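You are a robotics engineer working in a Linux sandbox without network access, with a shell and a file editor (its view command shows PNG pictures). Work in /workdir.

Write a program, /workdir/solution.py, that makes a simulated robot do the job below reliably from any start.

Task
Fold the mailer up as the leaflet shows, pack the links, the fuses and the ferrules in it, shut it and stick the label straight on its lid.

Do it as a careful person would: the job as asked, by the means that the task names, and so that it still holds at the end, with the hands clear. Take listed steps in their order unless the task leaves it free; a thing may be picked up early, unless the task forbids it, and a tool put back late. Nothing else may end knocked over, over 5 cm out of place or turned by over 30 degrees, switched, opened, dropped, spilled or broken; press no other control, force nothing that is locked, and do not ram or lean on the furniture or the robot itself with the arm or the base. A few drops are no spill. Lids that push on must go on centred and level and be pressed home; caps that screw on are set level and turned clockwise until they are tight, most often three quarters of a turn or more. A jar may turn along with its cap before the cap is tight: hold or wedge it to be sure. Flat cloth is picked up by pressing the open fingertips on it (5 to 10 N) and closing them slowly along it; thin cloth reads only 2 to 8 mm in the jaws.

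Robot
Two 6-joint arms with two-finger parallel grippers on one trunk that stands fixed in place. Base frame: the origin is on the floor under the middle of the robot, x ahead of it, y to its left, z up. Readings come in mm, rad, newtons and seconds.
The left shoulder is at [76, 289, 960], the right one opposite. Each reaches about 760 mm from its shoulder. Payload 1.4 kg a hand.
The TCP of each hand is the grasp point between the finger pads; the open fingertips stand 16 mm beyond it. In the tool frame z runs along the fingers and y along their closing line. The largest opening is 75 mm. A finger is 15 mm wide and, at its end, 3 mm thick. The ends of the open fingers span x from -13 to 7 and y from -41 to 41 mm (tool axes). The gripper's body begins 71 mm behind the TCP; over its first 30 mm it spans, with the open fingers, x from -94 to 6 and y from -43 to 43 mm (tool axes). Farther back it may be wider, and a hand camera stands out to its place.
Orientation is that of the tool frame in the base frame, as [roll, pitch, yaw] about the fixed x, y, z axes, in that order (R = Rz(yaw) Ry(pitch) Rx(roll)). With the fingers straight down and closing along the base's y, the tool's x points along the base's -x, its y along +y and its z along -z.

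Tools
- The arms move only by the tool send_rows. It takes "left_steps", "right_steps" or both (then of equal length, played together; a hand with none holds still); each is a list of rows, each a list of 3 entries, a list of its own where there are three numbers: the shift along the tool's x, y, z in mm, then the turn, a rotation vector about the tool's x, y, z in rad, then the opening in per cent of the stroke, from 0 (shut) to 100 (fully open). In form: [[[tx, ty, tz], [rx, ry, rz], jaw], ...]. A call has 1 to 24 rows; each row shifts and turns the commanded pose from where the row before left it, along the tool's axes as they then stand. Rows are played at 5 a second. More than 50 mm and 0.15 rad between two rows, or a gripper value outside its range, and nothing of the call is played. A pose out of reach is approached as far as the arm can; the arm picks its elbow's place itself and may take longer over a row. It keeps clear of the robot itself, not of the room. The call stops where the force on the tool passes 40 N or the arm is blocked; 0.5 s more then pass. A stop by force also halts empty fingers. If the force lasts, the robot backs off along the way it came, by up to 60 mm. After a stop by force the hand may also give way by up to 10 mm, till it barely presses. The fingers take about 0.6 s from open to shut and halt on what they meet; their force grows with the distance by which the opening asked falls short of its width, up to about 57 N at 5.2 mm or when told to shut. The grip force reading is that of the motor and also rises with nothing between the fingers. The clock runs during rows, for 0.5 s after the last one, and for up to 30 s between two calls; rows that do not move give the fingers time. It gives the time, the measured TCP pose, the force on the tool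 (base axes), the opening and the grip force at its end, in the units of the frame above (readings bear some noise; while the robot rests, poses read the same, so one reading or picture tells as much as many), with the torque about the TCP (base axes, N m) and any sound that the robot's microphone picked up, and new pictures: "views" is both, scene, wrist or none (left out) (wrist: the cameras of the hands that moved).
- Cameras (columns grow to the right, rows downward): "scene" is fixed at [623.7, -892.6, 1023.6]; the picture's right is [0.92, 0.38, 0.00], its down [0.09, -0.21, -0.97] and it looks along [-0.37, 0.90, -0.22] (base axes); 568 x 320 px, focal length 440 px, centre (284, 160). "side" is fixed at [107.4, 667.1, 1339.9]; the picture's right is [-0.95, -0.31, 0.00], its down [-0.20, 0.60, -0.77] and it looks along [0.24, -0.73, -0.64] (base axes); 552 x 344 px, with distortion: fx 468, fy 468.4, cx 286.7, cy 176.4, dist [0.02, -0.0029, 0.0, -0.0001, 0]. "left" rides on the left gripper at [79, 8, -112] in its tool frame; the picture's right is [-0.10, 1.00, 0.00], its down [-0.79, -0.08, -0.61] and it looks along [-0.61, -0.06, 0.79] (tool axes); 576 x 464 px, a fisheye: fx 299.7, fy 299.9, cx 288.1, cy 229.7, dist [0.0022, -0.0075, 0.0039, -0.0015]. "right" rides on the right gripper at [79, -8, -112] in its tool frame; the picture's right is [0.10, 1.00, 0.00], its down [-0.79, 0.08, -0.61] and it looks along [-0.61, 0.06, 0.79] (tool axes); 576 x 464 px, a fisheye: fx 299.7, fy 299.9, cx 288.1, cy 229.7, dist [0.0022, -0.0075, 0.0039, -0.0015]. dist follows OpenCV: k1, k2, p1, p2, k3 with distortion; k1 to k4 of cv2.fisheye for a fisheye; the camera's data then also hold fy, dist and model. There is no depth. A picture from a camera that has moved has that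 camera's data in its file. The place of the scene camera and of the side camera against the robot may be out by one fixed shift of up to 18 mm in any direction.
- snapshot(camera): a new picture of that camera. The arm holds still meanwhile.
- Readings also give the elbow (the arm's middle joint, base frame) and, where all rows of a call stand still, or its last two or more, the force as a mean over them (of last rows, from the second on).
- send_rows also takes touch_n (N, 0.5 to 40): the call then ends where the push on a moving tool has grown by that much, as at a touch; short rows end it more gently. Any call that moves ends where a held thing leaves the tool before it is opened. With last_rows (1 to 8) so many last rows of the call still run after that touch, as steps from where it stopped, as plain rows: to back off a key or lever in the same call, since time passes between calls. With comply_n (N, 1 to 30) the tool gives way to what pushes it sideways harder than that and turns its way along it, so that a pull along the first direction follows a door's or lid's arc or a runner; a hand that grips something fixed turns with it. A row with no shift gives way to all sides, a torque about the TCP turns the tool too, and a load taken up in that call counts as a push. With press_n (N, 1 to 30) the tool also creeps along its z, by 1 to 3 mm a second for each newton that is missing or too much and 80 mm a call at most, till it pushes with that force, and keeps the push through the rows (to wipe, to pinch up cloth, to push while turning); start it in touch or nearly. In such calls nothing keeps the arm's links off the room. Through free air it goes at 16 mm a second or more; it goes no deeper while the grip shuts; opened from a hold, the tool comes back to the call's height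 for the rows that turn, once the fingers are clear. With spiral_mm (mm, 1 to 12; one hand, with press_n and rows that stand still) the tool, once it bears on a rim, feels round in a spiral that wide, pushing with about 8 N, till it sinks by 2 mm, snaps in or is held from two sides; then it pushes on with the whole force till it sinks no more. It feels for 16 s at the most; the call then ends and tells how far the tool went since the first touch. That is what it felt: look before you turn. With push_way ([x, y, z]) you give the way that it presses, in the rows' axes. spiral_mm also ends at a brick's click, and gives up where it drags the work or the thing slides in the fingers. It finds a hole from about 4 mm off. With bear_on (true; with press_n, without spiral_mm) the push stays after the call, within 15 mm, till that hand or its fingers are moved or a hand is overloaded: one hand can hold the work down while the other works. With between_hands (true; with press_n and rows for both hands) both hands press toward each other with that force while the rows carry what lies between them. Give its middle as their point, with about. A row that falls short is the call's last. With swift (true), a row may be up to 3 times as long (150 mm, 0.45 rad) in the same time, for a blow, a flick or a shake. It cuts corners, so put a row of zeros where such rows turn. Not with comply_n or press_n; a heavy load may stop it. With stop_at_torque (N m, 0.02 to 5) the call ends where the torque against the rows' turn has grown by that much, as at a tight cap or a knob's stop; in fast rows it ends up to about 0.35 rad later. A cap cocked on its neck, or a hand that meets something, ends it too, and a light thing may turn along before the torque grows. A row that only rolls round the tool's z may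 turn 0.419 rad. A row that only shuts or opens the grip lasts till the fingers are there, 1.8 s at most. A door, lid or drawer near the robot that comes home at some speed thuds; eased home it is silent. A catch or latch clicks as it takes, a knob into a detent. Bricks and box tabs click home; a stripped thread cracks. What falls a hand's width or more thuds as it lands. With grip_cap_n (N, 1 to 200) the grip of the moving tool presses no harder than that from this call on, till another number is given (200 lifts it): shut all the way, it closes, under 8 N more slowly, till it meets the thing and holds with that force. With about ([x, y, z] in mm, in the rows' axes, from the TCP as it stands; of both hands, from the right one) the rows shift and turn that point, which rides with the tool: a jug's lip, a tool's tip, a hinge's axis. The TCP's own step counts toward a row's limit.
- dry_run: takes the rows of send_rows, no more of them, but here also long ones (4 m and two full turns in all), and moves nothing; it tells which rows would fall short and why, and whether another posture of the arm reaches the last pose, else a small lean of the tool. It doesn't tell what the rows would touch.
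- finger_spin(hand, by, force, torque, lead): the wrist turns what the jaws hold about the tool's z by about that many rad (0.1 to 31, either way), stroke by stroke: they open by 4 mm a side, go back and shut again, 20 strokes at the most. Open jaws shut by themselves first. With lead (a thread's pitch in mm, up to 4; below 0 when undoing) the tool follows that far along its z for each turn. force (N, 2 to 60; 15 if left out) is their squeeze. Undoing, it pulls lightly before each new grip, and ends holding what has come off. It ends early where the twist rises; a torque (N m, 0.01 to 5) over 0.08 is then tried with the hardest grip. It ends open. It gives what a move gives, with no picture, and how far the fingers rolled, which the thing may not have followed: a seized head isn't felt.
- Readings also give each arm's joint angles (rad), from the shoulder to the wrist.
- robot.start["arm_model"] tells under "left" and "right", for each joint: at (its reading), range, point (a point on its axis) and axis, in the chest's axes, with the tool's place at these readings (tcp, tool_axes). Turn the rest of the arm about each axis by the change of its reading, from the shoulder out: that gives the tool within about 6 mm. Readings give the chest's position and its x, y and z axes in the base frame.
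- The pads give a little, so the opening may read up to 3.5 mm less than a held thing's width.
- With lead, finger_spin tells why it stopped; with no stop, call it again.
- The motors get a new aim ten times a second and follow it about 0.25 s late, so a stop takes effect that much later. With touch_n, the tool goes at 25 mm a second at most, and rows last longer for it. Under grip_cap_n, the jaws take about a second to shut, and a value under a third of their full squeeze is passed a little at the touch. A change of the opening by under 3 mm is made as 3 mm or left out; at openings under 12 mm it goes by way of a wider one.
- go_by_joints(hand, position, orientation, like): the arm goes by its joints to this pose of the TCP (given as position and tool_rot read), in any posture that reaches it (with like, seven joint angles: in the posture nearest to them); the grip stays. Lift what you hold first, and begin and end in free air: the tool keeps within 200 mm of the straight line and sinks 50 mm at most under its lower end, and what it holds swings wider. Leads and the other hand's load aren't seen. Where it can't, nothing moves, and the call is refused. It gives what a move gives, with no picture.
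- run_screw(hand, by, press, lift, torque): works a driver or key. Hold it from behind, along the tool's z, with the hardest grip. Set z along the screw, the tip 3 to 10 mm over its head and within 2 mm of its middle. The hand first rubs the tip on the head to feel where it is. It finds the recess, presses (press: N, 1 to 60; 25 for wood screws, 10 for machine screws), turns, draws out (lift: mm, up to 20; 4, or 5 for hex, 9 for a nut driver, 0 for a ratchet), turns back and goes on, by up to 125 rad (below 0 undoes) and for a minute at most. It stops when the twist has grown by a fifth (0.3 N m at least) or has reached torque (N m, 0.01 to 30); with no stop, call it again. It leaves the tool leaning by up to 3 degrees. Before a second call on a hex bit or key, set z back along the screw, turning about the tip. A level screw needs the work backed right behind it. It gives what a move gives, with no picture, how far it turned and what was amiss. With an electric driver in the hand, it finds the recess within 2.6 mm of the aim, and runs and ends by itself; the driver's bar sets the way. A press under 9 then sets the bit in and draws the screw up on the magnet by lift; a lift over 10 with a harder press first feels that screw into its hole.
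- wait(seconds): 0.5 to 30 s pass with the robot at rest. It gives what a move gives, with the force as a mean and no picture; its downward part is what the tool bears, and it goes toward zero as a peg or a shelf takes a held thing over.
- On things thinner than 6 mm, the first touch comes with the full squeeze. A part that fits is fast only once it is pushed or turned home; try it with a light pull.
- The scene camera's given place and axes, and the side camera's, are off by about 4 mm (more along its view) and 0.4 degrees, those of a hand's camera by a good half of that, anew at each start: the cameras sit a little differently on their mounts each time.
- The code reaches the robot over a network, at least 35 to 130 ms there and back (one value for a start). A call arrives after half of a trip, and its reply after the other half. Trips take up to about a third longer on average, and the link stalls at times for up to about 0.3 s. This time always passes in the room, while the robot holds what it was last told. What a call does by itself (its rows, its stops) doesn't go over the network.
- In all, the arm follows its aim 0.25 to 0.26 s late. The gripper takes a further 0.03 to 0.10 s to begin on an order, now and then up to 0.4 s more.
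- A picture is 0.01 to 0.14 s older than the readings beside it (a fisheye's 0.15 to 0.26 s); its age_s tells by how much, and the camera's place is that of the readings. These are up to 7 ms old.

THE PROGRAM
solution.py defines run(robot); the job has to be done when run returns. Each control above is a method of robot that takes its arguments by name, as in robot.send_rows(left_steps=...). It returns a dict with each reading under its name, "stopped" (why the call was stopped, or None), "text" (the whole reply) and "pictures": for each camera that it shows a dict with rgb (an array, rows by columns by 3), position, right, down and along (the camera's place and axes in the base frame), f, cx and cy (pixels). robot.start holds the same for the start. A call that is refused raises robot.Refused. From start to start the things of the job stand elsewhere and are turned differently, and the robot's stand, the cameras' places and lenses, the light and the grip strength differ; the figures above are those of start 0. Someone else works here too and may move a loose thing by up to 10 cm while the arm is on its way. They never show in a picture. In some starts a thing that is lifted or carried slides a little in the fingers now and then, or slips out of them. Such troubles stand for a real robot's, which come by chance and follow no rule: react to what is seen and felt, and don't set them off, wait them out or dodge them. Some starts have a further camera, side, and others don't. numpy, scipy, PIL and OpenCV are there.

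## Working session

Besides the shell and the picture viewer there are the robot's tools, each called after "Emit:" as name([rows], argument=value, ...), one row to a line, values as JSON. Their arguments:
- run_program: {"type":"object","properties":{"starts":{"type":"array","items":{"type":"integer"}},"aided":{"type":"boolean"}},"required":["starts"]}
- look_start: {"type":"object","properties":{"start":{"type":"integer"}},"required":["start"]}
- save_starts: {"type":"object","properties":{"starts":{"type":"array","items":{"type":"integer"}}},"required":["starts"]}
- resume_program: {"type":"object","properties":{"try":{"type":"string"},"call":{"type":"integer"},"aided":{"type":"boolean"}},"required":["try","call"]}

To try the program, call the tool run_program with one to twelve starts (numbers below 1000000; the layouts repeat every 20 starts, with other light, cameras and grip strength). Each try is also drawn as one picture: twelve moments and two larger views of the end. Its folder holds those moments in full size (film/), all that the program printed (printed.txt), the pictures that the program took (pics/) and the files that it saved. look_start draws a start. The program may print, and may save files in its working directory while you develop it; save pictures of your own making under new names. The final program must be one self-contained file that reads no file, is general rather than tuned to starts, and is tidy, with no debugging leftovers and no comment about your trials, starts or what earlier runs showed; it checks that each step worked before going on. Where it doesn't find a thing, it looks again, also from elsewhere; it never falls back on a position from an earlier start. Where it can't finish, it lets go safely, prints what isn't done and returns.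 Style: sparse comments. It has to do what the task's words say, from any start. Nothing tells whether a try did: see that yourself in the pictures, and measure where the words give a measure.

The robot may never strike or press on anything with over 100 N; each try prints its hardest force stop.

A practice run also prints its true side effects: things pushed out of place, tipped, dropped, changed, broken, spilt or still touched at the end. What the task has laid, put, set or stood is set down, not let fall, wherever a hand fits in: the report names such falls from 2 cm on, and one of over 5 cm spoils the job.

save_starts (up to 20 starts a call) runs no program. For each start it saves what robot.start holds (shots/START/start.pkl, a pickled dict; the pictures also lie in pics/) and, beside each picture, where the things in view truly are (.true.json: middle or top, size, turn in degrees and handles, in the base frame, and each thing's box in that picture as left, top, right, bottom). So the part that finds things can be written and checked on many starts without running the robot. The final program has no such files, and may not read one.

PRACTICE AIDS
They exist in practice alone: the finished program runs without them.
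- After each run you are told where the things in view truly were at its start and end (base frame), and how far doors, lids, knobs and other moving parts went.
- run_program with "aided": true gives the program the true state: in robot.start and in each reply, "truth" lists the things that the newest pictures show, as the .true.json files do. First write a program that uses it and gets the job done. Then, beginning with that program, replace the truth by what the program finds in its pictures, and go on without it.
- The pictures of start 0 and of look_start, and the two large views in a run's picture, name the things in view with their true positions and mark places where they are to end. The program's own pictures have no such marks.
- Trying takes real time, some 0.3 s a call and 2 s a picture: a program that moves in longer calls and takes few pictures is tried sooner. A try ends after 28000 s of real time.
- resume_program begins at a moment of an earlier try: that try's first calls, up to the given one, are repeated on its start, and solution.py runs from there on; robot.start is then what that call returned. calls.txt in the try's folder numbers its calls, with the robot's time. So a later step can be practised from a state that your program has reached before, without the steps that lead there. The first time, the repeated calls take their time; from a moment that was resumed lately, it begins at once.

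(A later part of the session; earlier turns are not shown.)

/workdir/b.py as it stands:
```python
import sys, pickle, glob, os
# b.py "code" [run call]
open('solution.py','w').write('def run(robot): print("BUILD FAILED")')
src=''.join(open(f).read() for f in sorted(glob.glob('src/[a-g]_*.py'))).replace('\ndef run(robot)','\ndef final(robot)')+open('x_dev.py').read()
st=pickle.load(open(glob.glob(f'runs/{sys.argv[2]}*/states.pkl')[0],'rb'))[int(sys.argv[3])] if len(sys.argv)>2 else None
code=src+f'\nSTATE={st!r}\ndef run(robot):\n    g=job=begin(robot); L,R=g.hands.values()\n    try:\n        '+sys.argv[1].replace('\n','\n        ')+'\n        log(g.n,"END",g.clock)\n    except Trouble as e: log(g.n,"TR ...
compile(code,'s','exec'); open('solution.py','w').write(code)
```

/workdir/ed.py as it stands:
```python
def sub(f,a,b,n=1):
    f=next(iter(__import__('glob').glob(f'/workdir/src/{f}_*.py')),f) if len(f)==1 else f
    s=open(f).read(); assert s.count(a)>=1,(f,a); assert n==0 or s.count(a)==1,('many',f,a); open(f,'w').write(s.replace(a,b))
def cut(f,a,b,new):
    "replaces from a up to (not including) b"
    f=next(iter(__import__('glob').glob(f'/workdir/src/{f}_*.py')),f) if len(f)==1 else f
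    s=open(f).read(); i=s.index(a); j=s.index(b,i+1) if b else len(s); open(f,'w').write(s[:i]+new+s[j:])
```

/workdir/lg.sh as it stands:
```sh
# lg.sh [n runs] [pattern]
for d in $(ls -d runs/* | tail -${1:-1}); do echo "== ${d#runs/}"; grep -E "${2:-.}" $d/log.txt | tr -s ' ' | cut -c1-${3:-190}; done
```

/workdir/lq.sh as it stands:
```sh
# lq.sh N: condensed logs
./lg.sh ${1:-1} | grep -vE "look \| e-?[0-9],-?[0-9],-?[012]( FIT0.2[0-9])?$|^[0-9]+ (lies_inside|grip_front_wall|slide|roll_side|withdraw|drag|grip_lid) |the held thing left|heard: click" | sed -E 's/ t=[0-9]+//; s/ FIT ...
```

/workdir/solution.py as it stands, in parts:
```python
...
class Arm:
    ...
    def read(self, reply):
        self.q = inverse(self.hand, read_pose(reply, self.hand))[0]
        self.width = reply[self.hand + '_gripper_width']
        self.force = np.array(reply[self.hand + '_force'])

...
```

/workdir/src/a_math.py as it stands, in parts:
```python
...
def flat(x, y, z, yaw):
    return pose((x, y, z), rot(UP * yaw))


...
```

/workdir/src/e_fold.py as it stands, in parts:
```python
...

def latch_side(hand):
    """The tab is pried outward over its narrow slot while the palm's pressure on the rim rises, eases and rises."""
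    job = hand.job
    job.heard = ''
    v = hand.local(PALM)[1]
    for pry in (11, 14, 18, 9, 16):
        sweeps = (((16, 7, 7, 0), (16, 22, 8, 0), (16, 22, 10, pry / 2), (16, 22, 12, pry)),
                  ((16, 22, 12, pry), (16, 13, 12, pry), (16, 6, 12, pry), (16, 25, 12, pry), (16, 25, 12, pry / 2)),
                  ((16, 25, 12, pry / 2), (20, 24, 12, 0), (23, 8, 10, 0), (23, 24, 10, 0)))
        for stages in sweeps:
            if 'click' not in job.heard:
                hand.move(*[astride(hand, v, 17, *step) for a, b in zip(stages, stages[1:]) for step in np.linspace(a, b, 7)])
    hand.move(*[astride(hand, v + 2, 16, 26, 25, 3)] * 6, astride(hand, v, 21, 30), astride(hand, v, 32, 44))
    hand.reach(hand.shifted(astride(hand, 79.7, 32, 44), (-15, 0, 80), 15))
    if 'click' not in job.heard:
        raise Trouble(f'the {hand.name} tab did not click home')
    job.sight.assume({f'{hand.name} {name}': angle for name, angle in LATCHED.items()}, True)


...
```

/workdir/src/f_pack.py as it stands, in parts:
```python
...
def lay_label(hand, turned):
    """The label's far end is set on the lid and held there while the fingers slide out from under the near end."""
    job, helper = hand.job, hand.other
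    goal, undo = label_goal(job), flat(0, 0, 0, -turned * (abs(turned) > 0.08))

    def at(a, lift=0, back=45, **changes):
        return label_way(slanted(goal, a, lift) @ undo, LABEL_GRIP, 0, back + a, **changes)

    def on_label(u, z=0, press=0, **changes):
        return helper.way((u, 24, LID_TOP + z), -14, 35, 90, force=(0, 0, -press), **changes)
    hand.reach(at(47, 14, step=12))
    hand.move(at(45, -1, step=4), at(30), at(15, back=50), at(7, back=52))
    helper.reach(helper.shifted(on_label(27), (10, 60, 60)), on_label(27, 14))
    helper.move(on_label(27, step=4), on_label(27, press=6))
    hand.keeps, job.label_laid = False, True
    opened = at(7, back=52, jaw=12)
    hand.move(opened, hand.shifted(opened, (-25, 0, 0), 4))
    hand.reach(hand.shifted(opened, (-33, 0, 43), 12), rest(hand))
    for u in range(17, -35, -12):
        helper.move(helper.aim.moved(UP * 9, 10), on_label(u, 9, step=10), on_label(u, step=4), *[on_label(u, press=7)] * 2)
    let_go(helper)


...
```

```bash
cd /workdir && python3 an.py 10; for d in $(ls -d runs/* | tail -10); do echo ${d#runs/} $(grep -E "latch_side|click|turned" $d/log.txt | sed -E 's/ t=[0-9]+//; s/heard: //; s/latch_side//' | tr '\n' ' '); done
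```

```text
== 136_start20 453 END 827.8 LbackE:23/24/157 RbackE:97 RfrontE:100 Rinner:25/48 LfrontE:102 Linner:25/48 links:0,-3,10,1,0 fuses:-7,0,26,1,0 ferrules:-9,-1,42,0,0 tuck:58/88 Rwing:93 Lwing:92 label:1,-21,71,-90,3
   [265 pack r links] 268 spot links 8,11,0,1
   [289 pack r fuses] 292 spot fuses 12,9,0,2
   [289 pack r fuses] 295 spot fuses 11,8,0,2
   [289 pack r fuses] 297 spot fuses 13,9,0,2
   [316 pack r ferrules] 319 spot ferrules 13,8,0,2
   [316 pack r ferrules] 322 spot ferrules 14,8,0,2
   [316 pack r ferrules] 324 spot ferrules 15,6,0,3
== 136_start30 436 END 809.8 LbackE:21/23/162 RbackE:94 RfrontE:99 Rinner:23/44 LfrontE:100 Linner:24/44 links:2,0,10,2,0 fuses:1,0,26,2,0 ferrules:-2,-1,42,2,0 tuck:59/88 Rwing:92 Lwing:90 label:-6,-18,71,-90,3
   [222 fold_ear l -1 False] 228 look LfrontE=100 LbackE=96 | e-2,-3,1 LfrontE-13(3) Rtop+8 Rinner-8
== 136_start34 437 END 794.6 LbackE:18/23/97 RbackE:101 RfrontE:100 Rinner:25/48 LfrontE:102 Linner:27/51 links:8,-1,10,1,0 fuses:9,-2,26,1,0 ferrules:7,-1,42,0,0 tuck:59/88 Rwing:90 Lwing:90 label:4,-22,71,-89,3
   [] 16 spot fuses False
   [] 18 spot fuses False
   [] 20 spot fuses 592,-244,737
   [201 fold_ear l -1 False] 208 look LfrontE=102 | e3,-4,-1 LfrontE-15(4)
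   [273 pack r fuses] 278 spot fuses -4,-11,0,-1 fuses@211,-223,16,-6,0
   [273 pack r fuses] 280 spot fuses -5,-12,0,-1
== 136_start35 431 END 787.5 LbackE:18/21/99 RbackE:96 RfrontE:102 Rinner:25/51 LfrontE:103 Linner:24/43 links:2,0,10,0,0 fuses:3,-2,26,1,0 ferrules:0,-1,42,1,0 tuck:59/88 Rwing:93 Lwing:91 label:-3,-20,71,-89,3
== 136_start44 457 END 854.1 LbackE:19/23/100 RbackE:102 RfrontE:99 Rinner:24/49 LfrontE:100 Linner:21/41 links:6,1,10,2,0 fuses:4,1,26,1,0 ferrules:7,2,42,2,0 tuck:60/88 Rwing:92 Lwing:89/96 label:-1,-20,71,-90,3
   [262 pack r links] 265 spot links -8,-11,0,-2
   [262 pack r links] 267 spot links -11,-10,0,-2
   [286 pack r fuses] 291 spot fuses -13,-11,0,-2
   [310 pack r ferrules] 313 spot ferrules -10,-13,0,-2
   [310 pack r ferrules] 316 spot ferrules -15,-14,0,-2
   [310 pack r ferrules] 318 spot ferrules -15,-13,0,-2
   [388 fold_wing l] 402 look Lwing=96 | e-8,-6,0 FIT0.29 Lwing+1(7)
== 136_start62 474 END 898.5 LbackE:22/26/155 RbackE:93 RfrontE:99 Rinner:24/48 LfrontE:101 Linner:26/49 links:7,-1,10,1,0 fuses:3,-2,26,1,0 ferrules:4,-2,42,0,0 tuck:58/88 Rwing:94 Lwing:90 label:-1,-21,71,-90,2
   [78 raise_back_wall l] ## Trying again: the back wall stands at 84 degrees
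== 136_start71 436 END 812.9 LbackE:24/26/168 RfrontE:99 Rinner:24/50 LfrontE:100 Linner:26/49 links:2,-3,10,0,0 fuses:5,-3,26,0,0 ferrules:4,-1,42,1,0 tuck:58/88 Rwing:98 Lwing:92 label:0,-22,71,-90,3
   [400 peel_label l] 403 spot label -16,11,0,2
   [400 peel_label l] 405 spot label -16,11,0,2
   [419 lay_label l] 434 look label@0,-22,71,-90,3 | e-3,10,2
== 136_start72 424 END 793.0 LbackE:16/22/92 RbackE:95 RfrontE:100 Rinner:25/50 LfrontE:102 Linner:25/51 links:9,-3,10,1,0 fuses:7,-3,26,2,0 ferrules:10,-1,42,0,0 tuck:61/88 Rwing:92 Lwing:94 label:-8,-18,71,-90,3
   [239 pack r links] 242 spot links -12,-7,0,-1
   [239 pack r links] 244 spot links -16,-6,0,0
   [263 pack r fuses] 266 spot fuses -15,-8,0,0
   [263 pack r fuses] 268 spot fuses -17,-6,0,0
   [287 pack r ferrules] 290 spot ferrules -18,-8,0,-1
   [287 pack r ferrules] 293 spot ferrules -18,-7,0,-1
   [287 pack r ferrules] 295 spot ferrules -20,-7,0,0
== 136_start73 445 END 833.0 LbackE:24/25/93 RbackE:90 RfrontE:102 Rinner:26/49 LfrontE:100 Linner:23/42 links:7,-1,10,0,0 fuses:6,0,26,2,0 ferrules:8,0,42,0,0 tuck:60/88 Rwing:89 Lwing:92 label:1,-21,71,-91,3
== 136_start78 418 END 773.4 LbackE:17/23/97 RbackE:93 RfrontE:99 Rinner:25/48 LfrontE:102 Linner:24/46 links:6,-1,10,2,0 fuses:7,0,26,0,0 ferrules:6,-1,42,0,0 tuck:58/88 Rwing:92 Lwing:93 label:-2,-22,71,-90,3
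   [132 fold_ear r -1 False] 138 look RfrontE=99 | e-3,6,0 RfrontE-12(6)
   [380 peel_label l] 382 spot label -12,13,0,2
   [380 peel_label l] 385 spot label -11,13,0,2
   [380 peel_label l] 387 spot label -15,14,0,2
136_start20 190 r ! 191 click 247 l ! 248 click turned -1.6
136_start30 187 r ! 192 click 249 l ! 250 click turned -1.2
136_start34 174 r ! 177 click 227 l ! 228 click turned -1.9
136_start35 167 r ! 172 click 229 l ! 230 click turned -0.6
136_start44 168 r ! 183 click 240 l ! 243 click turned -3.0
136_start62 232 r ! 235 click 290 l ! 291 click turned -1.9
136_start71 185 r ! 188 click 245 l ! 246 click turned -3.5
136_start72 166 r ! 169 click 221 l ! 222 click turned -1.4
136_start73 182 r ! 185 click 243 l ! 244 click turned -2.4
136_start78 165 r ! 167 click 225 l ! 227 click turned -1.4
```

```bash
cd /workdir && cp -r src old/src_136 && cat src/[a-g]_*.py > solution.py && python3 -c "import ast;ast.parse(open('solution.py').read())" && wc -l solution.py && ls runs/136_start72/film
```

```text
1853 solution.py
00_0s.png
01_57s.png
02_122s.png
03_209s.png
04_339s.png
05_421s.png
06_469s.png
07_528s.png
08_605s.png
09_681s.png
10_757s.png
11_793s.png
```

View /workdir/runs/136_start72/film.png

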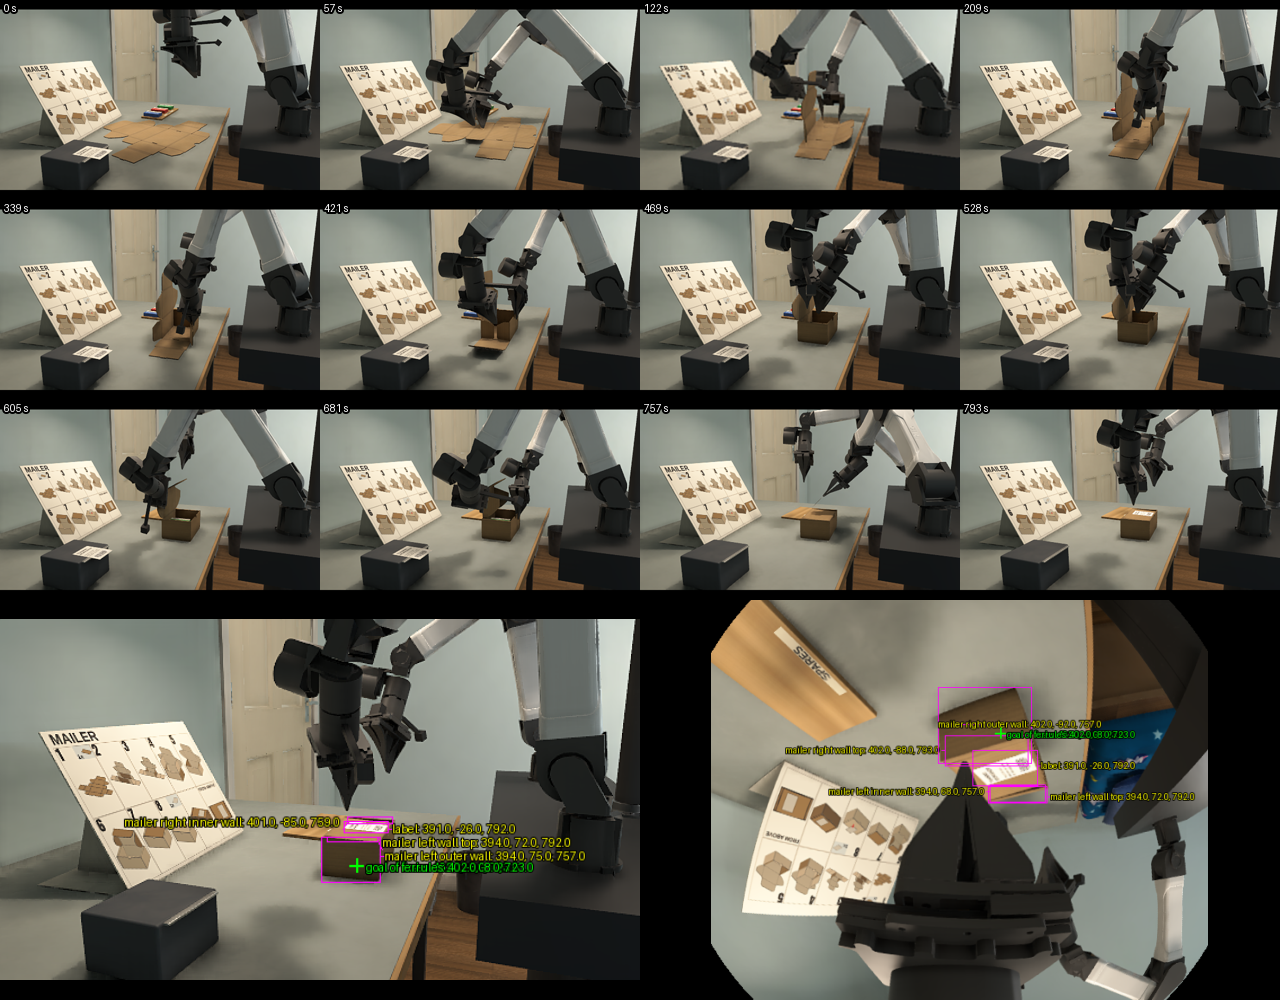

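```bash
cd /workdir && grep -n "" runs/136_start44/log.txt | sed -n 24,50p | cut -d: -f2- | tr -s ' ' | cut -c1-150; python3 b.py "g.fix=0; tabtrace(g,R,6); latch_side(R)" 136_start44 168 && wc -l solution.py
```

```text
121 grip_front_wall l t=204
 124 look | e-4,-5,1
127 slide l t=213
129 fold_ear r 1 True t=217
 136 look box390,6,3,0 back=75 RbackE=102 | e-6,-5,-1 RbackE+0(19)
137 fold_ear r -1 False t=238
 143 look RfrontE=99 | e-5,-6,-1 RfrontE-3(9)
144 trim_back_wall r t=261
 149 look back=88 | e-6,-6,-1 back-0(130)
151 stand_side r t=276
 159 look Rinner=24 | e-6,-7,-1 Rinner+0(35)
 165 look Router=85 Rtop=10 Rinner=49 | e-7,-5,-1 Router-1(44) Rinner-1(13)
166 roll_side r t=300
168 latch_side r t=308
 ! 173 stopped in row 7 (right hand): the held thing left the tool; the commanded pose is now the measured one
 ! 183 heard: click
 189 look RfrontE=90 RbackE=89 Router=90 Rtop=94 Rinner=85 | e-5,-6,0
193 grip_front_wall r t=384
 196 look box385,7,3,0 | e-4,-5,-1
199 slide r t=392
 202 look box393,-28,-1,1 | e-6,-6,0
205 fold_ear l 1 False t=400
 212 look LbackE=100 | e-6,-6,0 LbackE-3(11)
213 fold_ear l -1 False t=421
 219 look LfrontE=100 | e-5,-6,0 LfrontE-4(5)
221 stand_side l t=447
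 229 look box392,-32,-1,0 Linner=21 | e-6,-6,0 Linner-1(23)
2003 solution.py
```

Emit:
resume_program(try="136_start44", call=168, aided=true)

```text
start 44: the program ran to its end; ended at 360 s after 28 calls; force stops 0; side effects: mb box front is still touched; picture: runs/137_start44/film.png
truly, at the start (base frame, mm): mailer middle [412.0, 105.0, 721.0], turned -65.0 degrees; links middle [583.0, -169.0, 737.0], turned -5.0 degrees; mailer inside top [416.0, 107.0, 723.0], turned -65.0 degrees; fuses middle [576.0, -247.0, 737.0], turned -5.0 degrees; ferrules middle [569.0, -324.0, 737.0], turned -5.0 degrees; label middle [474.0, 366.0, 795.0], turned -89.0 degrees; mailer front wall middle [333.0, 69.0, 721.0], turned to 0.0 degrees (shut 90.0, open 0.0); mailer left front ear middle [291.0, 163.0, 721.0], turned to -0.0 degrees (shut 90.0, open 0.0); mailer left outer wall middle [362.0, 213.0, 721.0], turned to -0.0 degrees (shut 90.0, open 0.0); mailer left wall top middle [346.0, 249.0, 721.0], turned to -0.0 degrees (shut 90.0, open 0.0); mailer right front ear middle [377.0, -24.0, 721.0], turned to -0.0 degrees (shut 90.0, open 0.0); mailer left inner wall middle [330.0, 283.0, 721.0], turned to -0.0 degrees (shut 90.0, open 0.0); mailer back wall middle [491.0, 142.0, 721.0], turned to -0.0 degrees (shut 90.0, open 0.0); mailer left back ear middle [447.0, 234.0, 721.0], turned to 0.0 degrees (shut 90.0, open 0.0); mailer right outer wall middle [462.0, -3.0, 721.0], turned to -0.0 degrees (shut 90.0, open 0.0); mailer right wall top middle [478.0, -38.0, 721.0], turned to -0.0 degrees (shut 90.0, open 0.0)
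truly, at the end (base frame, mm): mailer middle [392.0, 7.0, 722.0], turned -87.0 degrees; links middle [583.0, -169.0, 737.0], turned -5.0 degrees; mailer inside top [396.0, 7.0, 723.0], turned -87.0 degrees; fuses middle [576.0, -247.0, 737.0], turned -5.0 degrees; ferrules middle [569.0, -324.0, 737.0], turned -5.0 degrees; label middle [474.0, 366.0, 795.0], turned -89.0 degrees; mailer right wall top middle [397.0, -74.0, 793.0], turned to 84.1 degrees (shut 90.0, open 0.0); mailer front wall middle [341.0, 4.0, 757.0], turned to 89.6 degrees (shut 90.0, open 0.0); mailer right lid wing middle [451.0, -88.0, 842.0], turned to 0.8 degrees (shut 90.0, open 0.0); mailer left front ear middle [329.0, 105.0, 755.0], turned to -16.1 degrees (shut 90.0, open 0.0); mailer right inner wall middle [397.0, -70.0, 759.0], turned to 95.3 degrees (shut 90.0, open 0.0); mailer right outer wall middle [397.0, -77.0, 757.0], turned to 89.6 degrees (shut 90.0, open 0.0); mailer right front ear middle [368.0, -75.0, 756.0], turned to 89.5 degrees (shut 90.0, open 0.0); mailer right back ear middle [427.0, -72.0, 756.0], turned to 89.5 degrees (shut 90.0, open 0.0); mailer lid middle [446.0, 10.0, 843.0], turned to 0.8 degrees (shut 90.0, open 0.0); mailer left outer wall middle [386.0, 125.0, 722.0], turned to 0.3 degrees (shut 90.0, open 0.0)
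truly, parts that move: mailer front wall turns from 90 (shut) to 0 (open) degrees: 0 at the start, 0 to 150.9 on the way, 89.6 at the end; mailer left front ear turns from 90 (shut) to 0 (open) degrees: -0 at the start, -36 to -0 on the way, -16.1 at the end; mailer left outer wall turns from 90 (shut) to 0 (open) degrees: -0 at the start, -0 to 0.3 on the way, 0.3 at the end; mailer left wall top turns from 90 (shut) to 0 (open) degrees: -0 at the start, -0.1 to 0.7 on the way, -0 at the end; mailer right front ear turns from 90 (shut) to 0 (open) degrees: -0 at the start, -36 to 166.6 on the way, 89.5 at the end; mailer left inner wall turns from 90 (shut) to 0 (open) degrees: -0 at the start, -0 to 0.5 on the way, 0 at the end; mailer back wall turns from 90 (shut) to 0 (open) degrees: -0 at the start, -1.3 to 155.3 on the way, 88.5 at the end; mailer left back ear turns from 90 (shut) to 0 (open) degrees: 0 at the start, -52.7 to 47 on the way, -23.7 at the end
```

```bash
cd /workdir && ./lg.sh 1 . 120 | head -64
```

```text
== 137_start44
168 latch_side r t=308
169 o90.2 t67 i113 foot v76.3 z4.8 tip 19,79,19 palm -44,72,80 w16.5 F -4,-1,24 
170 o90.0 t69 i111 foot v76.8 z4.5 tip 19,81,18 palm -44,72,79 w17.1 F -3,-2,25 
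171 o90.0 t70 i110 foot v76.7 z4.5 tip 19,82,18 palm -45,72,78 w17.7 F -4,-1,24 
172 o90.0 t70 i110 foot v76.7 z4.5 tip 18,83,18 palm -45,70,78 w18.6 F -4,-1,25 
173 o90.0 t70 i110 foot v76.6 z4.5 tip 20,84,20 palm -43,71,80 w18.6 F -3,-1,19 
174 o90.0 t70 i110 foot v76.6 z4.5 tip 21,84,22 palm -42,71,81 w18.6 F -2,-3,13 
175 o90.0 t69 i111 foot v76.8 z4.6 tip 20,83,20 palm -44,70,80 w18.3 F -2,-2,18 
176 o90.0 t69 i111 foot v76.7 z4.6 tip 18,83,17 palm -46,70,77 w18.3 F -3,0,26 
177 o90.0 t69 i111 foot v76.6 z4.6 tip 19,81,17 palm -45,69,77 w18.3 F -4,-1,27 
178 o90.4 t70 i105 foot v70.5 z4.7 tip 20,77,18 palm -44,66,77 w21.2 F -6,-2,28 
179 o90.4 t71 i102 foot v67.9 z4.8 tip 22,76,21 palm -42,67,81 w21.5 F -2,1,14 
180 o90.3 t72 i101 foot v67.8 z4.7 tip 21,75,21 palm -43,67,80 w21.5 F -2,0,14 
181 o90.1 t72 i100 foot v67.9 z4.7 tip 19,74,18 palm -45,66,78 w21.8 F -3,-2,20 
 ! 182 stopped in row 9 (right hand): the held thing left the tool; the commanded pose is now the measured one
184 o89.9 t70 i107 foot v73.1 z4.6 tip 23,75,19 palm -42,68,79 w16.2 F -5,-2,25 
185 o90.3 t69 i108 foot v73.4 z4.6 tip 23,77,18 palm -42,69,78 w17.1 F -4,-1,26 
186 o90.4 t69 i108 foot v73.6 z4.5 tip 22,80,18 palm -42,69,77 w18.3 F -4,-2,25 
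187 o90.4 t69 i109 foot v74.0 z4.5 tip 22,81,17 palm -43,69,77 w18.6 F -3,0,26 
188 o90.4 t69 i110 foot v75.3 z4.6 tip 24,82,20 palm -41,70,79 w18.0 F -3,0,19 
189 o90.3 t72 i108 foot v76.7 z4.2 tip 25,83,22 palm -39,70,80 w17.4 F -2,2,13 
190 o90.3 t75 i105 foot v76.7 z3.9 tip 24,83,20 palm -41,70,78 w17.7 F -4,-1,18 
 ! 191 heard: click
191 o90.3 t80 i100 foot v76.7 z3.3 tip 21,82,16 palm -43,69,75 w18.0 F -5,0,26 
192 o90.3 t80 i100 foot v76.5 z3.3 tip 21,82,16 palm -43,69,75 w18.0 F -4,2,26 
193 o89.6 t83 i96 foot v75.5 z3.0 tip 20,69,16 palm -45,69,76 w26.1 F -2,3,21 box393,7,3,0
194 o89.6 t84 i95 foot v75.5 z2.9 tip 21,74,27 palm -42,75,88 w44.1 F 0,0,-2 
196 o89.6 t84 i95 foot v75.5 z2.9 tip 10,78,113 palm -55,79,173 w44.1 F 2,1,0 
196 END 359.8
```

```bash
cd /workdir && python3 - <<'E'
from ed import *
sub('e',"for pry in (11, 14, 18, 9, 16):","for pry in (11, 14, 18, 9, 16) * 3:")
E
tail -9 runs/119_start74/log.txt | tr -s ' ' | cut -c1-150; for d in runs/11[369]_* runs/13[56]_*; do grep -q hover $d/log.txt && echo ${d#runs/} $(grep -E "turned" $d/log.txt|tail -1) $(grep hover $d/log.txt | tail -1| sed 's/.*label-tip//') $(grep -o "label@[^ ]*" $d/log.txt | tail -1) $(grep -o "| e[^ ]*" $d/log.txt | tail -2 | tr '\n' ' '); done
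```

```text
393 peel_label l t=767
 395 spot label 9,-4,0,0 
 397 spot label 6,-3,0,-1 
 404 look label@21,-22,119,-85,48 | e2,-4,-1
 turned 4.4
 407 snap hover label-tip 19,4,-23 yaw -84.0 tilt 48 w0.2
407 lay_label l t=790
 422 look label@4,-21,71,-85,3 | e2,-4,-1
424 END 827.2
113_start22 turned -3.0 17,-2,-21 yaw -89.0 tilt 47 w0.2 label@-3,-21,71,-90,3 | e0,0,-1 | e-1,0,0
113_start29 turned -3.0 16,-4,-20 yaw -89.0 tilt 48 w0.2 label@-3,-21,72,-91,3 | e1,0,-1 | e0,1,0
113_start37 turned 3.7 22,-4,-18 yaw -90.0 tilt 41 w0.4 label@-5,-24,72,-90,3 | e-3,0,0 | e-2,1,0
116_start40 turned -0.6 15,-8,-22 yaw -92.0 tilt 48 w0.1 label@3,-20,71,-90,3 | e2,6,0 | e2,7,1
116_start41 turned -0.7 10,-1,-20 yaw -89.0 tilt 48 w0.3 label@-2,-21,71,-89,3 | e5,1,-1 | e4,2,0
116_start44 turned -1.6 97,388,-72 yaw -88.0 tilt 0 w0.0 label@93,365,74,-91,0 | e-2,-5,0 | e-2,-5,0
116_start45 turned -4.2 22,-8,-25 yaw -94.0 tilt 48 w0.2 label@6,-24,71,-91,3 | e-3,3,1 | e-3,4,1
116_start47 turned -1.3 21,0,-24 yaw -89.0 tilt 48 w0.3 label@4,-22,71,-90,3 | e-3,0,0 | e-3,0,1
116_start50 turned -2.1 18,3,-20 yaw -89.0 tilt 48 w0.2 label@1,-18,71,-90,3 | e-2,-1,0 | e-2,-1,0
119_start63 turned -3.1 18,-5,-20 yaw -89.0 tilt 48 w0.3 label@0,-21,71,-90,3 | e-4,2,1 | e-5,3,1
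119_start64 turned -0.6 19,6,-20 yaw -87.0 tilt 48 w0.3 label@-2,-19,71,-89,3 | e-3,-6,0 | e-3,-6,0
119_start66 turned -1.0 12,-5,-22 yaw -90.0 tilt 47 w0.4 label@2,-21,71,-90,3 | e5,0,0 | e4,1,1
119_start68 turned -0.8 15,-5,-23 yaw -90.0 tilt 49 w0.2 label@3,-19,71,-89,3 | e3,5,1 | e2,6,1
119_start74 turned 4.4 19,4,-23 yaw -84.0 tilt 48 w0.2 label@4,-21,71,-85,3 | e2,-4,-1 | e2,-4,-1
119_start76 turned -2.3 15,-8,-17 yaw -90.0 tilt 48 w0.2 label@-3,-19,71,-89,3 | e-2,6,1 | e-2,6,1
119_start79 turned 0.3 14,2,-19 yaw -88.0 tilt 47 w0.2 label@-3,-20,71,-89,3 | e-2,-1,0 | e-2,-1,0
135_start75 turned -2.4 16,-4,-20 yaw -91.0 tilt 48 w0.1 label@-3,-22,71,-91,3 | e-3,1,0 | e-4,2,0
136_start20 turned -1.6 13,-9,-21 yaw -92.0 tilt 49 w0.2 label@1,-21,71,-90,3 | e4,6,0 | e3,7,1
136_start30 turned -1.2 13,1,-17 yaw -91.0 tilt 48 w0.2 label@-6,-18,71,-90,3 | e-2,1,0 | e-2,1,0
136_start34 turned -1.9 17,1,-24 yaw -87.0 tilt 47 w0.2 label@4,-22,71,-89,3 | e2,-4,-1 | e1,-4,0
136_start35 turned -0.6 16,-3,-20 yaw -89.0 tilt 48 w0.3 label@-3,-20,71,-89,3 | e-3,1,0 | e-4,1,1
136_start44 turned -3.0 18,6,-19 yaw -87.0 tilt 48 w0.3 label@-1,-20,71,-90,3 | e-2,-6,0 | e-1,-6,0
136_start62 turned -1.9 15,2,-20 yaw -90.0 tilt 48 w0.3 label@-1,-21,71,-90,2 | e0,-2,-1 | e-1,-1,0
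136_start71 turned -3.5 16,-13,-21 yaw -91.0 tilt 48 w0.2 label@0,-22,71,-90,3 | e-2,9,1 | e-3,10,2
136_start72 turned -1.4 13,4,-18 yaw -86.0 tilt 48 w0.4 label@-8,-18,71,-90,3 | e-4,-2,0 | e-5,-2,0
136_start73 turned -2.4 17,-2,-21 yaw -89.0 tilt 48 w0.3 label@1,-21,71,-91,3 | e2,0,-1 | e2,-1,-1
136_start78 turned -1.4 17,-12,-21 yaw -91.0 tilt 49 w0.3 label@-2,-22,71,-90,3 | e-3,8,1 | e-4,7,1
```

```bash
cd /workdir && python3 - <<'E'
from ed import *
sub('f',"flat(0, 0, 0, -turned * (abs(turned) > 0.08))","flat(0, 0, 0, np.clip(turned, -0.07, 0.02) - turned)")
E
sed -n 1,329p src/d_sight.py
```

```text
# ------------------------------------------------------------------ seeing

def corners(*spans):
    return np.stack(np.meshgrid(*[np.linspace(a, b, 3) for a, b in spans]), -1).reshape(-1, 3)


def grid(xs, ys, z=0.0):
    return np.stack(np.meshgrid(np.arange(*xs), np.arange(*ys), [float(z)]), -1).reshape(-1, 3)


def gripper_parts(width):
    """Convex parts of a gripper in its tool frame."""
    profile = ((16, 3, -5), (0, 6, -14), (-14, 9, -24), (-34, 17, -42), (-52, 25, -66), (-62, 25, -94))
    parts = [np.vstack([corners((x, 6), (s * width / 2, s * (width / 2 + y)), (z, z)) for z, y, x in profile[k:k + 4]])
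             for s in (1, -1) for k in (0, 2)]
    return parts + [corners((-94, 8), (-46, 46), (-95, -58)), corners((-94, -60), (-62, 62), (-95, -70)),
                    corners((-76, -12), (-32, 32), (-210, -95)), corners((-20, 96), (-20, 20), (-130, -106))]


class View:
    """A hand camera's picture, with the joint angles it was taken at."""

    def __init__(self, arm, picture, arms):
        self.arm, self.lens = arm, picture
        self.q = inverse(arm.hand, camera_pose(picture) @ inv(arm.mount))[0] - arm.slack() - FLEX * arm.torque(arm.aim)
        self.jitter = np.zeros(6)
        self.shaky = 1 + norm(arm.aim.load[:3]) / 9 + 3 * (self.q[2] < 0.7)
        self.rgb = cv2.GaussianBlur(picture['rgb'].astype(np.float32), (0, 0), 0.7)
        self.free = self.room_before_grippers(arms)
        if arm.white is None:
            arm.white = self.table_colour()
        self.rgb /= arm.white
        self.light = self.rgb.mean(2)
        self.tint = self.rgb[..., 0] - self.rgb[..., 2]
        self.brown = self.tint / (3 * self.light + 12)

    def joints(self):
        return self.q + self.arm.bias(self.q) + self.jitter

    def camera(self):
        return forward(self.arm.hand, self.joints()) @ self.arm.mount @ twist(self.arm.error[12:])

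    def pixels(self, P):
        """Projects points that are given in the camera's frame."""
        lens = self.lens
        r = np.hypot(P[..., 0], P[..., 1]) + 1e-9
        a = np.minimum(np.arctan2(r, P[..., 2]), 1.5)
        scale = a * np.polyval(np.r_[lens['dist'][::-1], 1], a * a) / r
        return P[..., :2] * scale[..., None] * (lens['f'], lens['fy']) + (lens['cx'], lens['cy'])

    def room_before_grippers(self, arms):
        """For each pixel, how far the view is free of both grippers and of the lens's rim."""
        rows, columns = np.indices(self.rgb.shape[:2])
        radius = np.hypot(columns - self.lens['cx'], rows - self.lens['cy'])
        free = np.where(radius < 1.02 * self.lens['f'], 1e4, 0).astype(np.float32)
        for arm in arms:
            into = inv(self.camera()) @ arm.tip() @ TO_TCP
            for part in gripper_parts(arm.width)[:-1 if arm is self.arm else None]:
                P = apply(into, part)
                P = P[P[:, 2] > 0]
                if len(P):
                    hull = cv2.convexHull(self.pixels(P).astype(np.int32))
                    free = np.minimum(free, cv2.fillConvexPoly(free.copy(), hull, float(norm(P, axis=1).min())))
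        return cv2.erode(free, np.ones((9, 9), np.uint8), borderValue=0)

    def table_colour(self):
        """The table is the least brown of what lies in its plane."""
        at = self.pixels(apply(inv(self.camera()), grid((280, 620, 8), (-420, 420, 8), TABLE)))
        colours = self.rgb[tuple(at[self.at(self.free, at) > 1e3].astype(int).T[::-1])]
        colours = colours[np.argsort(colours[:, 0] / (colours[:, 2] + 1))]
        colour = np.median(colours[len(colours) // 8:len(colours) * 3 // 8], 0)
        return colour / colour.mean()

    @staticmethod
    def at(image, p):
        return map_coordinates(image, (p[..., 1], p[..., 0]), order=1)

    def cardness(self, p):
        return np.clip((self.at(self.brown, p) - 0.045) / 0.04, 0, 1)


CREASES = list(PANELS)[1:]


def carried_by(name):
    return [] if name == 'bottom' else [name] + carried_by(PANELS[name].parent)


CARRIES = np.array([[crease in carried_by(name) for crease in CREASES] for name in PANELS])


def side_lines(outline):
    """Each side's start, its step to the next corner and its outward normal."""
    P = np.array(outline, float)
    D = np.roll(P, -1, 0) - P
    N = D[:, ::-1] * (1, -1) / norm(D, axis=1)[:, None]
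    return P, D, N * np.sign(np.sum((P - P.mean(0)) * N, 1))[:, None]


def outline_samples(step=6):
    """Points round every panel: panel, the crease that they lie on (or -1), place and outward normal."""
    samples = []
    for index, (name, panel) in enumerate(PANELS.items()):
        for start, side, normal in zip(*side_lines(panel.outline)):
            count = int(norm(side) / step)
            for p in start + np.outer((np.arange(count) + 0.5) / max(count, 1), side):
                on = [k for k, crease in enumerate(CREASES) if name in (crease, PANELS[crease].parent)
                      and abs((p - PANELS[crease].hinge) @ PANELS[crease].axis[::-1]) < 0.1]
                notch_or_tab = not on and (abs(p[1]) < 15 and p[0] < 0 or abs(p[0]) < 14 and abs(p[1]) > 220)
                if not notch_or_tab:
                    samples.append((index, on[0] if on else -1, np.r_[p, 0], np.r_[normal, 0]))
    return [np.array(column) for column in zip(*samples)]


def face_samples(step=16):
    P = grid((-116, 290, step), (-224, 230, step))
    inside = [(index, p) for index, (N, reach) in enumerate(FENCES) for p in P[(P[:, :2] @ N.T < reach - 3).all(1)]]
    return [np.array(column) for column in zip(*inside)]


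FENCES = [(N, np.sum(P * N, 1)) for P, _, N in (side_lines(panel.outline) for panel in PANELS.values())]
EDGE_PANEL, EDGE_CREASE, EDGE_AT, EDGE_OUT = outline_samples()
FACE_PANEL, FACE_AT = face_samples()


def each(frames, P, point=1):
    return np.einsum('nij,nj->ni', frames[:, :3, :3], P) + point * frames[:, :3, 3]


def first_card(frames, eye, rays):
    """How far each ray goes before it meets a panel."""
    nearest = np.full(len(rays), np.inf)
    for frame, (N, reach) in zip(frames, FENCES):
        start, way = apply(inv(frame), eye), rays @ frame[:3, :3]
        far = -start[2] / (way[:, 2] + 1e-12)
        hit = (far > 0) & ((start[:2] + far[:, None] * way[:, :2]) @ N.T < reach).all(1)
        nearest[hit] = np.minimum(nearest, far)[hit]
    return nearest


def turn_about(points, ways):
    return np.hstack([np.cross(points, ways), ways])


class Edges:
    """The card's edges as one view should show them, and how each moves with every unknown."""

    def __init__(self, view, frames, angles, only=None):
        self.view = view
        camera = view.camera()
        eye, into = camera[:3, 3], inv(camera)
        keep = np.r_[abs(angles) > 30, True][EDGE_CREASE] & (True if only is None else CARRIES[EDGE_PANEL, only])
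        panel = EDGE_PANEL[keep]
        P, out, face = each(frames[panel], EDGE_AT[keep]), each(frames[panel], EDGE_OUT[keep], 0), frames[panel, :3, 2]
        along = np.cross(out, face)
        aside = np.cross(P - eye, along)
        slant = norm(aside, axis=1) / norm(P - eye, axis=1)
        aside *= (np.sign(np.sum(aside * out, 1)) / norm(aside, axis=1))[:, None]
        P = P + face * HALF_CARD * np.sign(np.sum(face * aside, 1))[:, None]
        rays = P + 2.5 * aside - eye
        far = norm(rays, axis=1)
        behind = first_card(frames, eye, rays / far[:, None])
        Q = apply(into, P)
        at = view.pixels(Q)
        seen = (behind > far - 4) & (slant > 0.3) & (view.at(view.free, at) > far)
        self.panel, self.far, self.inner, self.at = panel[seen], far[seen], np.isfinite(behind[seen]), at[seen]
        P, Q, along, aside = P[seen], Q[seen], along[seen], aside[seen]
        slopes = np.stack([view.pixels(Q + 0.1 * way) - self.at for way in camera[:3, :3]], 2) * 10
        normal = np.einsum('nij,nj->ni', slopes, along)[:, ::-1] * (1, -1)
        pull = np.einsum('ni,nij->nj', normal, slopes)
        scale = (np.sign(np.sum(pull * aside, 1)) / norm(normal, axis=1))[:, None]
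        self.normal, pull = normal * scale, pull * scale
        self.per_mm = norm(pull, axis=1)
        self.wrench = np.hstack([pull, np.cross(P, pull)])

    def match(self, spread):
        """Looks across each edge, spread pixels wide: gives where it lies and how well it shows."""
        view = self.view
        reach = int(min(2.2 * spread.max(initial=1), 36)) + 4
        steps = np.arange(-reach, reach + 1.0)
        line = self.at[:, None] + steps[:, None] * self.normal[:, None]
        light, tint, card = view.at(view.light, line), view.at(view.tint, line), view.cardness(line)
        free = view.at(view.free, line) > self.far[:, None]
        change = np.hypot(light[:, 2:] - light[:, :-2], tint[:, 2:] - tint[:, :-2]) / (light[:, 1:-1] + 10)
        before, here, after = change[:, 1:-3], change[:, 2:-2], change[:, 3:-1]
        inside = np.maximum(card[:, :-6], card[:, 2:-4])
        outside = np.where(self.inner[:, None], card[:, 6:], 1 - card[:, 6:])
        shown = np.clip((here - 0.04) / 0.1, 0, 1) * inside * outside * free[:, 3:-3] * (here >= np.maximum(before, after))
        shown *= np.exp(-0.5 * (steps[3:-3] / spread[:, None]) ** 2)
        best = (np.arange(len(line)), (shown * (1 + np.minimum(here, 0.5))).argmax(1))
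        fine = 0.5 * (before - after)[best] / np.minimum((before - 2 * here + after)[best], -1e-6)
        self.bare = 1 - card[:, :reach + 1].max(1)
        return steps[3:-3][best[1]] + np.clip(fine, -0.5, 0.5), shown[best]


class Sight:
    """Fits the mailer's place, its creases' angles and both arms' errors to pictures."""

    ARM_DOUBT = np.r_[[0.045] * 6, [0.014] * 6, [1.6] * 3, [0.003] * 3]
    ARM_DRIFT = np.r_[[0.0012] * 6, [0.0] * 12]
    JITTER = np.array([1.5, 1.5, 2, 2, 2, 4]) * 1e-3

    def __init__(self, arms):
        self.arms = list(arms)
        self.place = np.zeros(3)
        self.angles = np.zeros(len(CREASES))
        self.firm = np.zeros(len(CREASES), bool)
        self.arm_errors = np.zeros(36)
        self.arm_doubt = block_diag(*[self.first_doubt(arm.hand) for arm in self.arms])

    def first_doubt(self, hand):
        """The joints' errors go together such that the tool lies only some millimetres off."""
        T, points, turns = chain(hand, JOINT_MIDDLE)
        slopes = np.pad(np.cross(turns, T[:3, 3] - points).T, ((0, 0), (0, 12))) / [[3], [5], [3]]
        return np.linalg.inv(np.diag(self.ARM_DOUBT ** -2) + slopes.T @ slopes)

    def box(self):
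        return flat(*self.place[:2], TABLE + HALF_CARD, self.place[2])

    def put(self, box):
        self.place = np.r_[box[:2, 3], yaw_of(box)]

    def assume(self, angles, firm=False):
        for name, angle in angles.items():
            self.angles[CREASES.index(name)], self.firm[CREASES.index(name)] = angle, firm

    def frames(self):
        frames = panel_frames(dict(zip(CREASES, self.angles)))
        return self.box() @ np.array([frames[name] for name in PANELS])

    def slopes(self, edges, frames):
        """Pixels across each edge for a change of the place, the creases, the view's arm and its joints."""
        view = edges.view
        hinges = np.array([np.r_[PANELS[name].hinge, 0] for name in CREASES])
        ways = np.array([np.r_[PANELS[name].axis, 0] for name in CREASES])
        creases = turn_about(each(frames[1:], hinges), each(frames[1:], ways, 0)) * math.radians(1)
        place = np.vstack([np.eye(2, 6), turn_about(self.box()[:3, 3], UP)])
        camera = view.camera()
        mount = np.vstack([np.hstack([camera[:3, :3].T, np.zeros((3, 3))]), turn_about(camera[:3, 3], camera[:3, :3].T)])
        joints = -edges.wrench @ turn_about(*chain(view.arm.hand, view.joints())[1:]).T
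        arm = np.hstack([joints, joints * (view.q - JOINT_MIDDLE), -edges.wrench @ mount.T])
        arms = [arm * (other is view.arm) for other in self.arms]
        return np.hstack([edges.wrench @ place.T, edges.wrench @ creases.T * CARRIES[edges.panel], *arms]), joints

    def state(self, views):
        return np.hstack([self.place, self.angles] + [arm.error for arm in self.arms] + [view.jitter for view in views])

    def restore(self, views, state):
        self.place, self.angles, *rest = np.split(state.copy(), np.cumsum([3, len(CREASES), 18, 18] + [6] * len(views)))
        for arm, error in zip(self.arms, rest):
            arm.error = error
        for view, jitter in zip(views, rest[2:]):
            view.jitter = jitter

    def refine(self, views, spread, rounds=7):
        """Gauss-Newton from the present state toward the edges, which are sought in ever narrower bands."""
        doubt = block_diag(np.diag(spread ** 2), self.arm_doubt, *[np.diag((self.JITTER * view.shaky) ** 2) for view in views])
        known, mean = np.linalg.inv(doubt), self.state(views)
        mean[len(spread):] = np.r_[self.arm_errors, np.zeros(6 * len(views))]
        for turn in range(rounds):
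            frames, state = self.frames(), self.state(views)
            slopes, misses, trust, bands = [], [], [], []
            for k, view in enumerate(views):
                edges = Edges(view, frames, self.angles)
                J, joints = self.slopes(edges, frames)
                J = np.hstack([J] + [joints * (k == n) for n in range(len(views))])
                noise = np.hypot(0.5, np.where(edges.inner, 1.3, 0.5) * edges.per_mm)
                band = np.hypot(1.5 * noise, np.sqrt(np.sum(J @ doubt * J, 1)) * 1.5 * 0.6 ** turn)
                miss, shown = edges.match(band)
                slopes.append(J / noise[:, None])
                misses.append(miss / noise)
                trust.append(np.minimum(2 * shown, 1) / 6)
                bands.append(np.maximum(band / noise / 3, 1.2))
            J, miss, trust, band = map(np.concatenate, (slopes, misses, trust, bands))
            step = np.zeros(len(state))
            for _ in range(4):
                weight = trust / band ** 2 / (1 + ((miss - J @ step) / band) ** 2)
                total = known + J.T @ (J * weight[:, None])
                step = np.linalg.solve(total, J.T @ (weight * miss) + known @ (mean - state))
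            self.restore(views, state + step)
        self.doubt = np.linalg.inv(total)

    def settle(self):
        """What the last fit told about the arms is kept for the next."""
        arms = slice(3 + len(CREASES), 39 + len(CREASES))
        self.arm_errors = np.hstack([arm.error for arm in self.arms])
        self.arm_doubt = self.doubt[arms, arms] + np.diag(np.tile(self.ARM_DRIFT, 2) ** 2)

    def support(self, views, only=None, turn=0.0):
        """How well the edges show, or only those that one crease carries, give or take a turn of it."""
        frames, total, count = self.frames(), 0.0, 0
        for view in views:
            edges = Edges(view, frames, self.angles, only)
            play = abs(self.slopes(edges, frames)[0][:, 3 + only]) * turn if turn else 0
            shown = edges.match(np.hypot(np.hypot(1, 1.2 * edges.per_mm), play))[1]
            total += np.sum(shown - np.where(edges.inner, 0.25, 0.4) - edges.bare)
            count += len(shown)
        return total, count

    def swing(self, views, crease):
        """Tries a crease's whole range; tells by how much the best angle beats those far from it."""
        name = CREASES[crease]
        tried = np.arange(-42 if 'ear' in name else -6, 94 if name == 'lid' else 113 if 'wing' in name else 125, 3.0)
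        scores = -0.03 * abs(tried - self.angles[crease])
        for k, self.angles[crease] in enumerate(tried):
            scores[k] += self.support(views, crease, 1.5)[0]
        self.angles[crease] = tried[scores.argmax()]
        return scores.max() - scores[abs(tried - self.angles[crease]) > 13].max()

    def track(self, views, expected, slid):
        """Follows the mailer; the creases in expected may stand anywhere, the others about as before."""
        moved = [CREASES.index(name) for name in expected]
        self.assume(expected)
        spread = np.r_[slid, slid, slid / 170, np.select([self.firm, abs(self.angles) > 4], [0.1, 3], 1)]
        if moved:
            spread[3:][moved] = 20
            self.refine(views, spread, 5)
            self.assume(expected)
            self.margins = {CREASES[crease]: self.swing(views, crease) for crease in moved}
            spread[3:][moved] = 4
        self.refine(views, spread)
        total, count = self.support(views)
        return total / (count + 20)

    def follow(self, views, expected, slid):
        """Tracks the mailer, or else seeks it all round; tells how well it fits the pictures (up to 0.5)."""
        self.assume(expected)
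```

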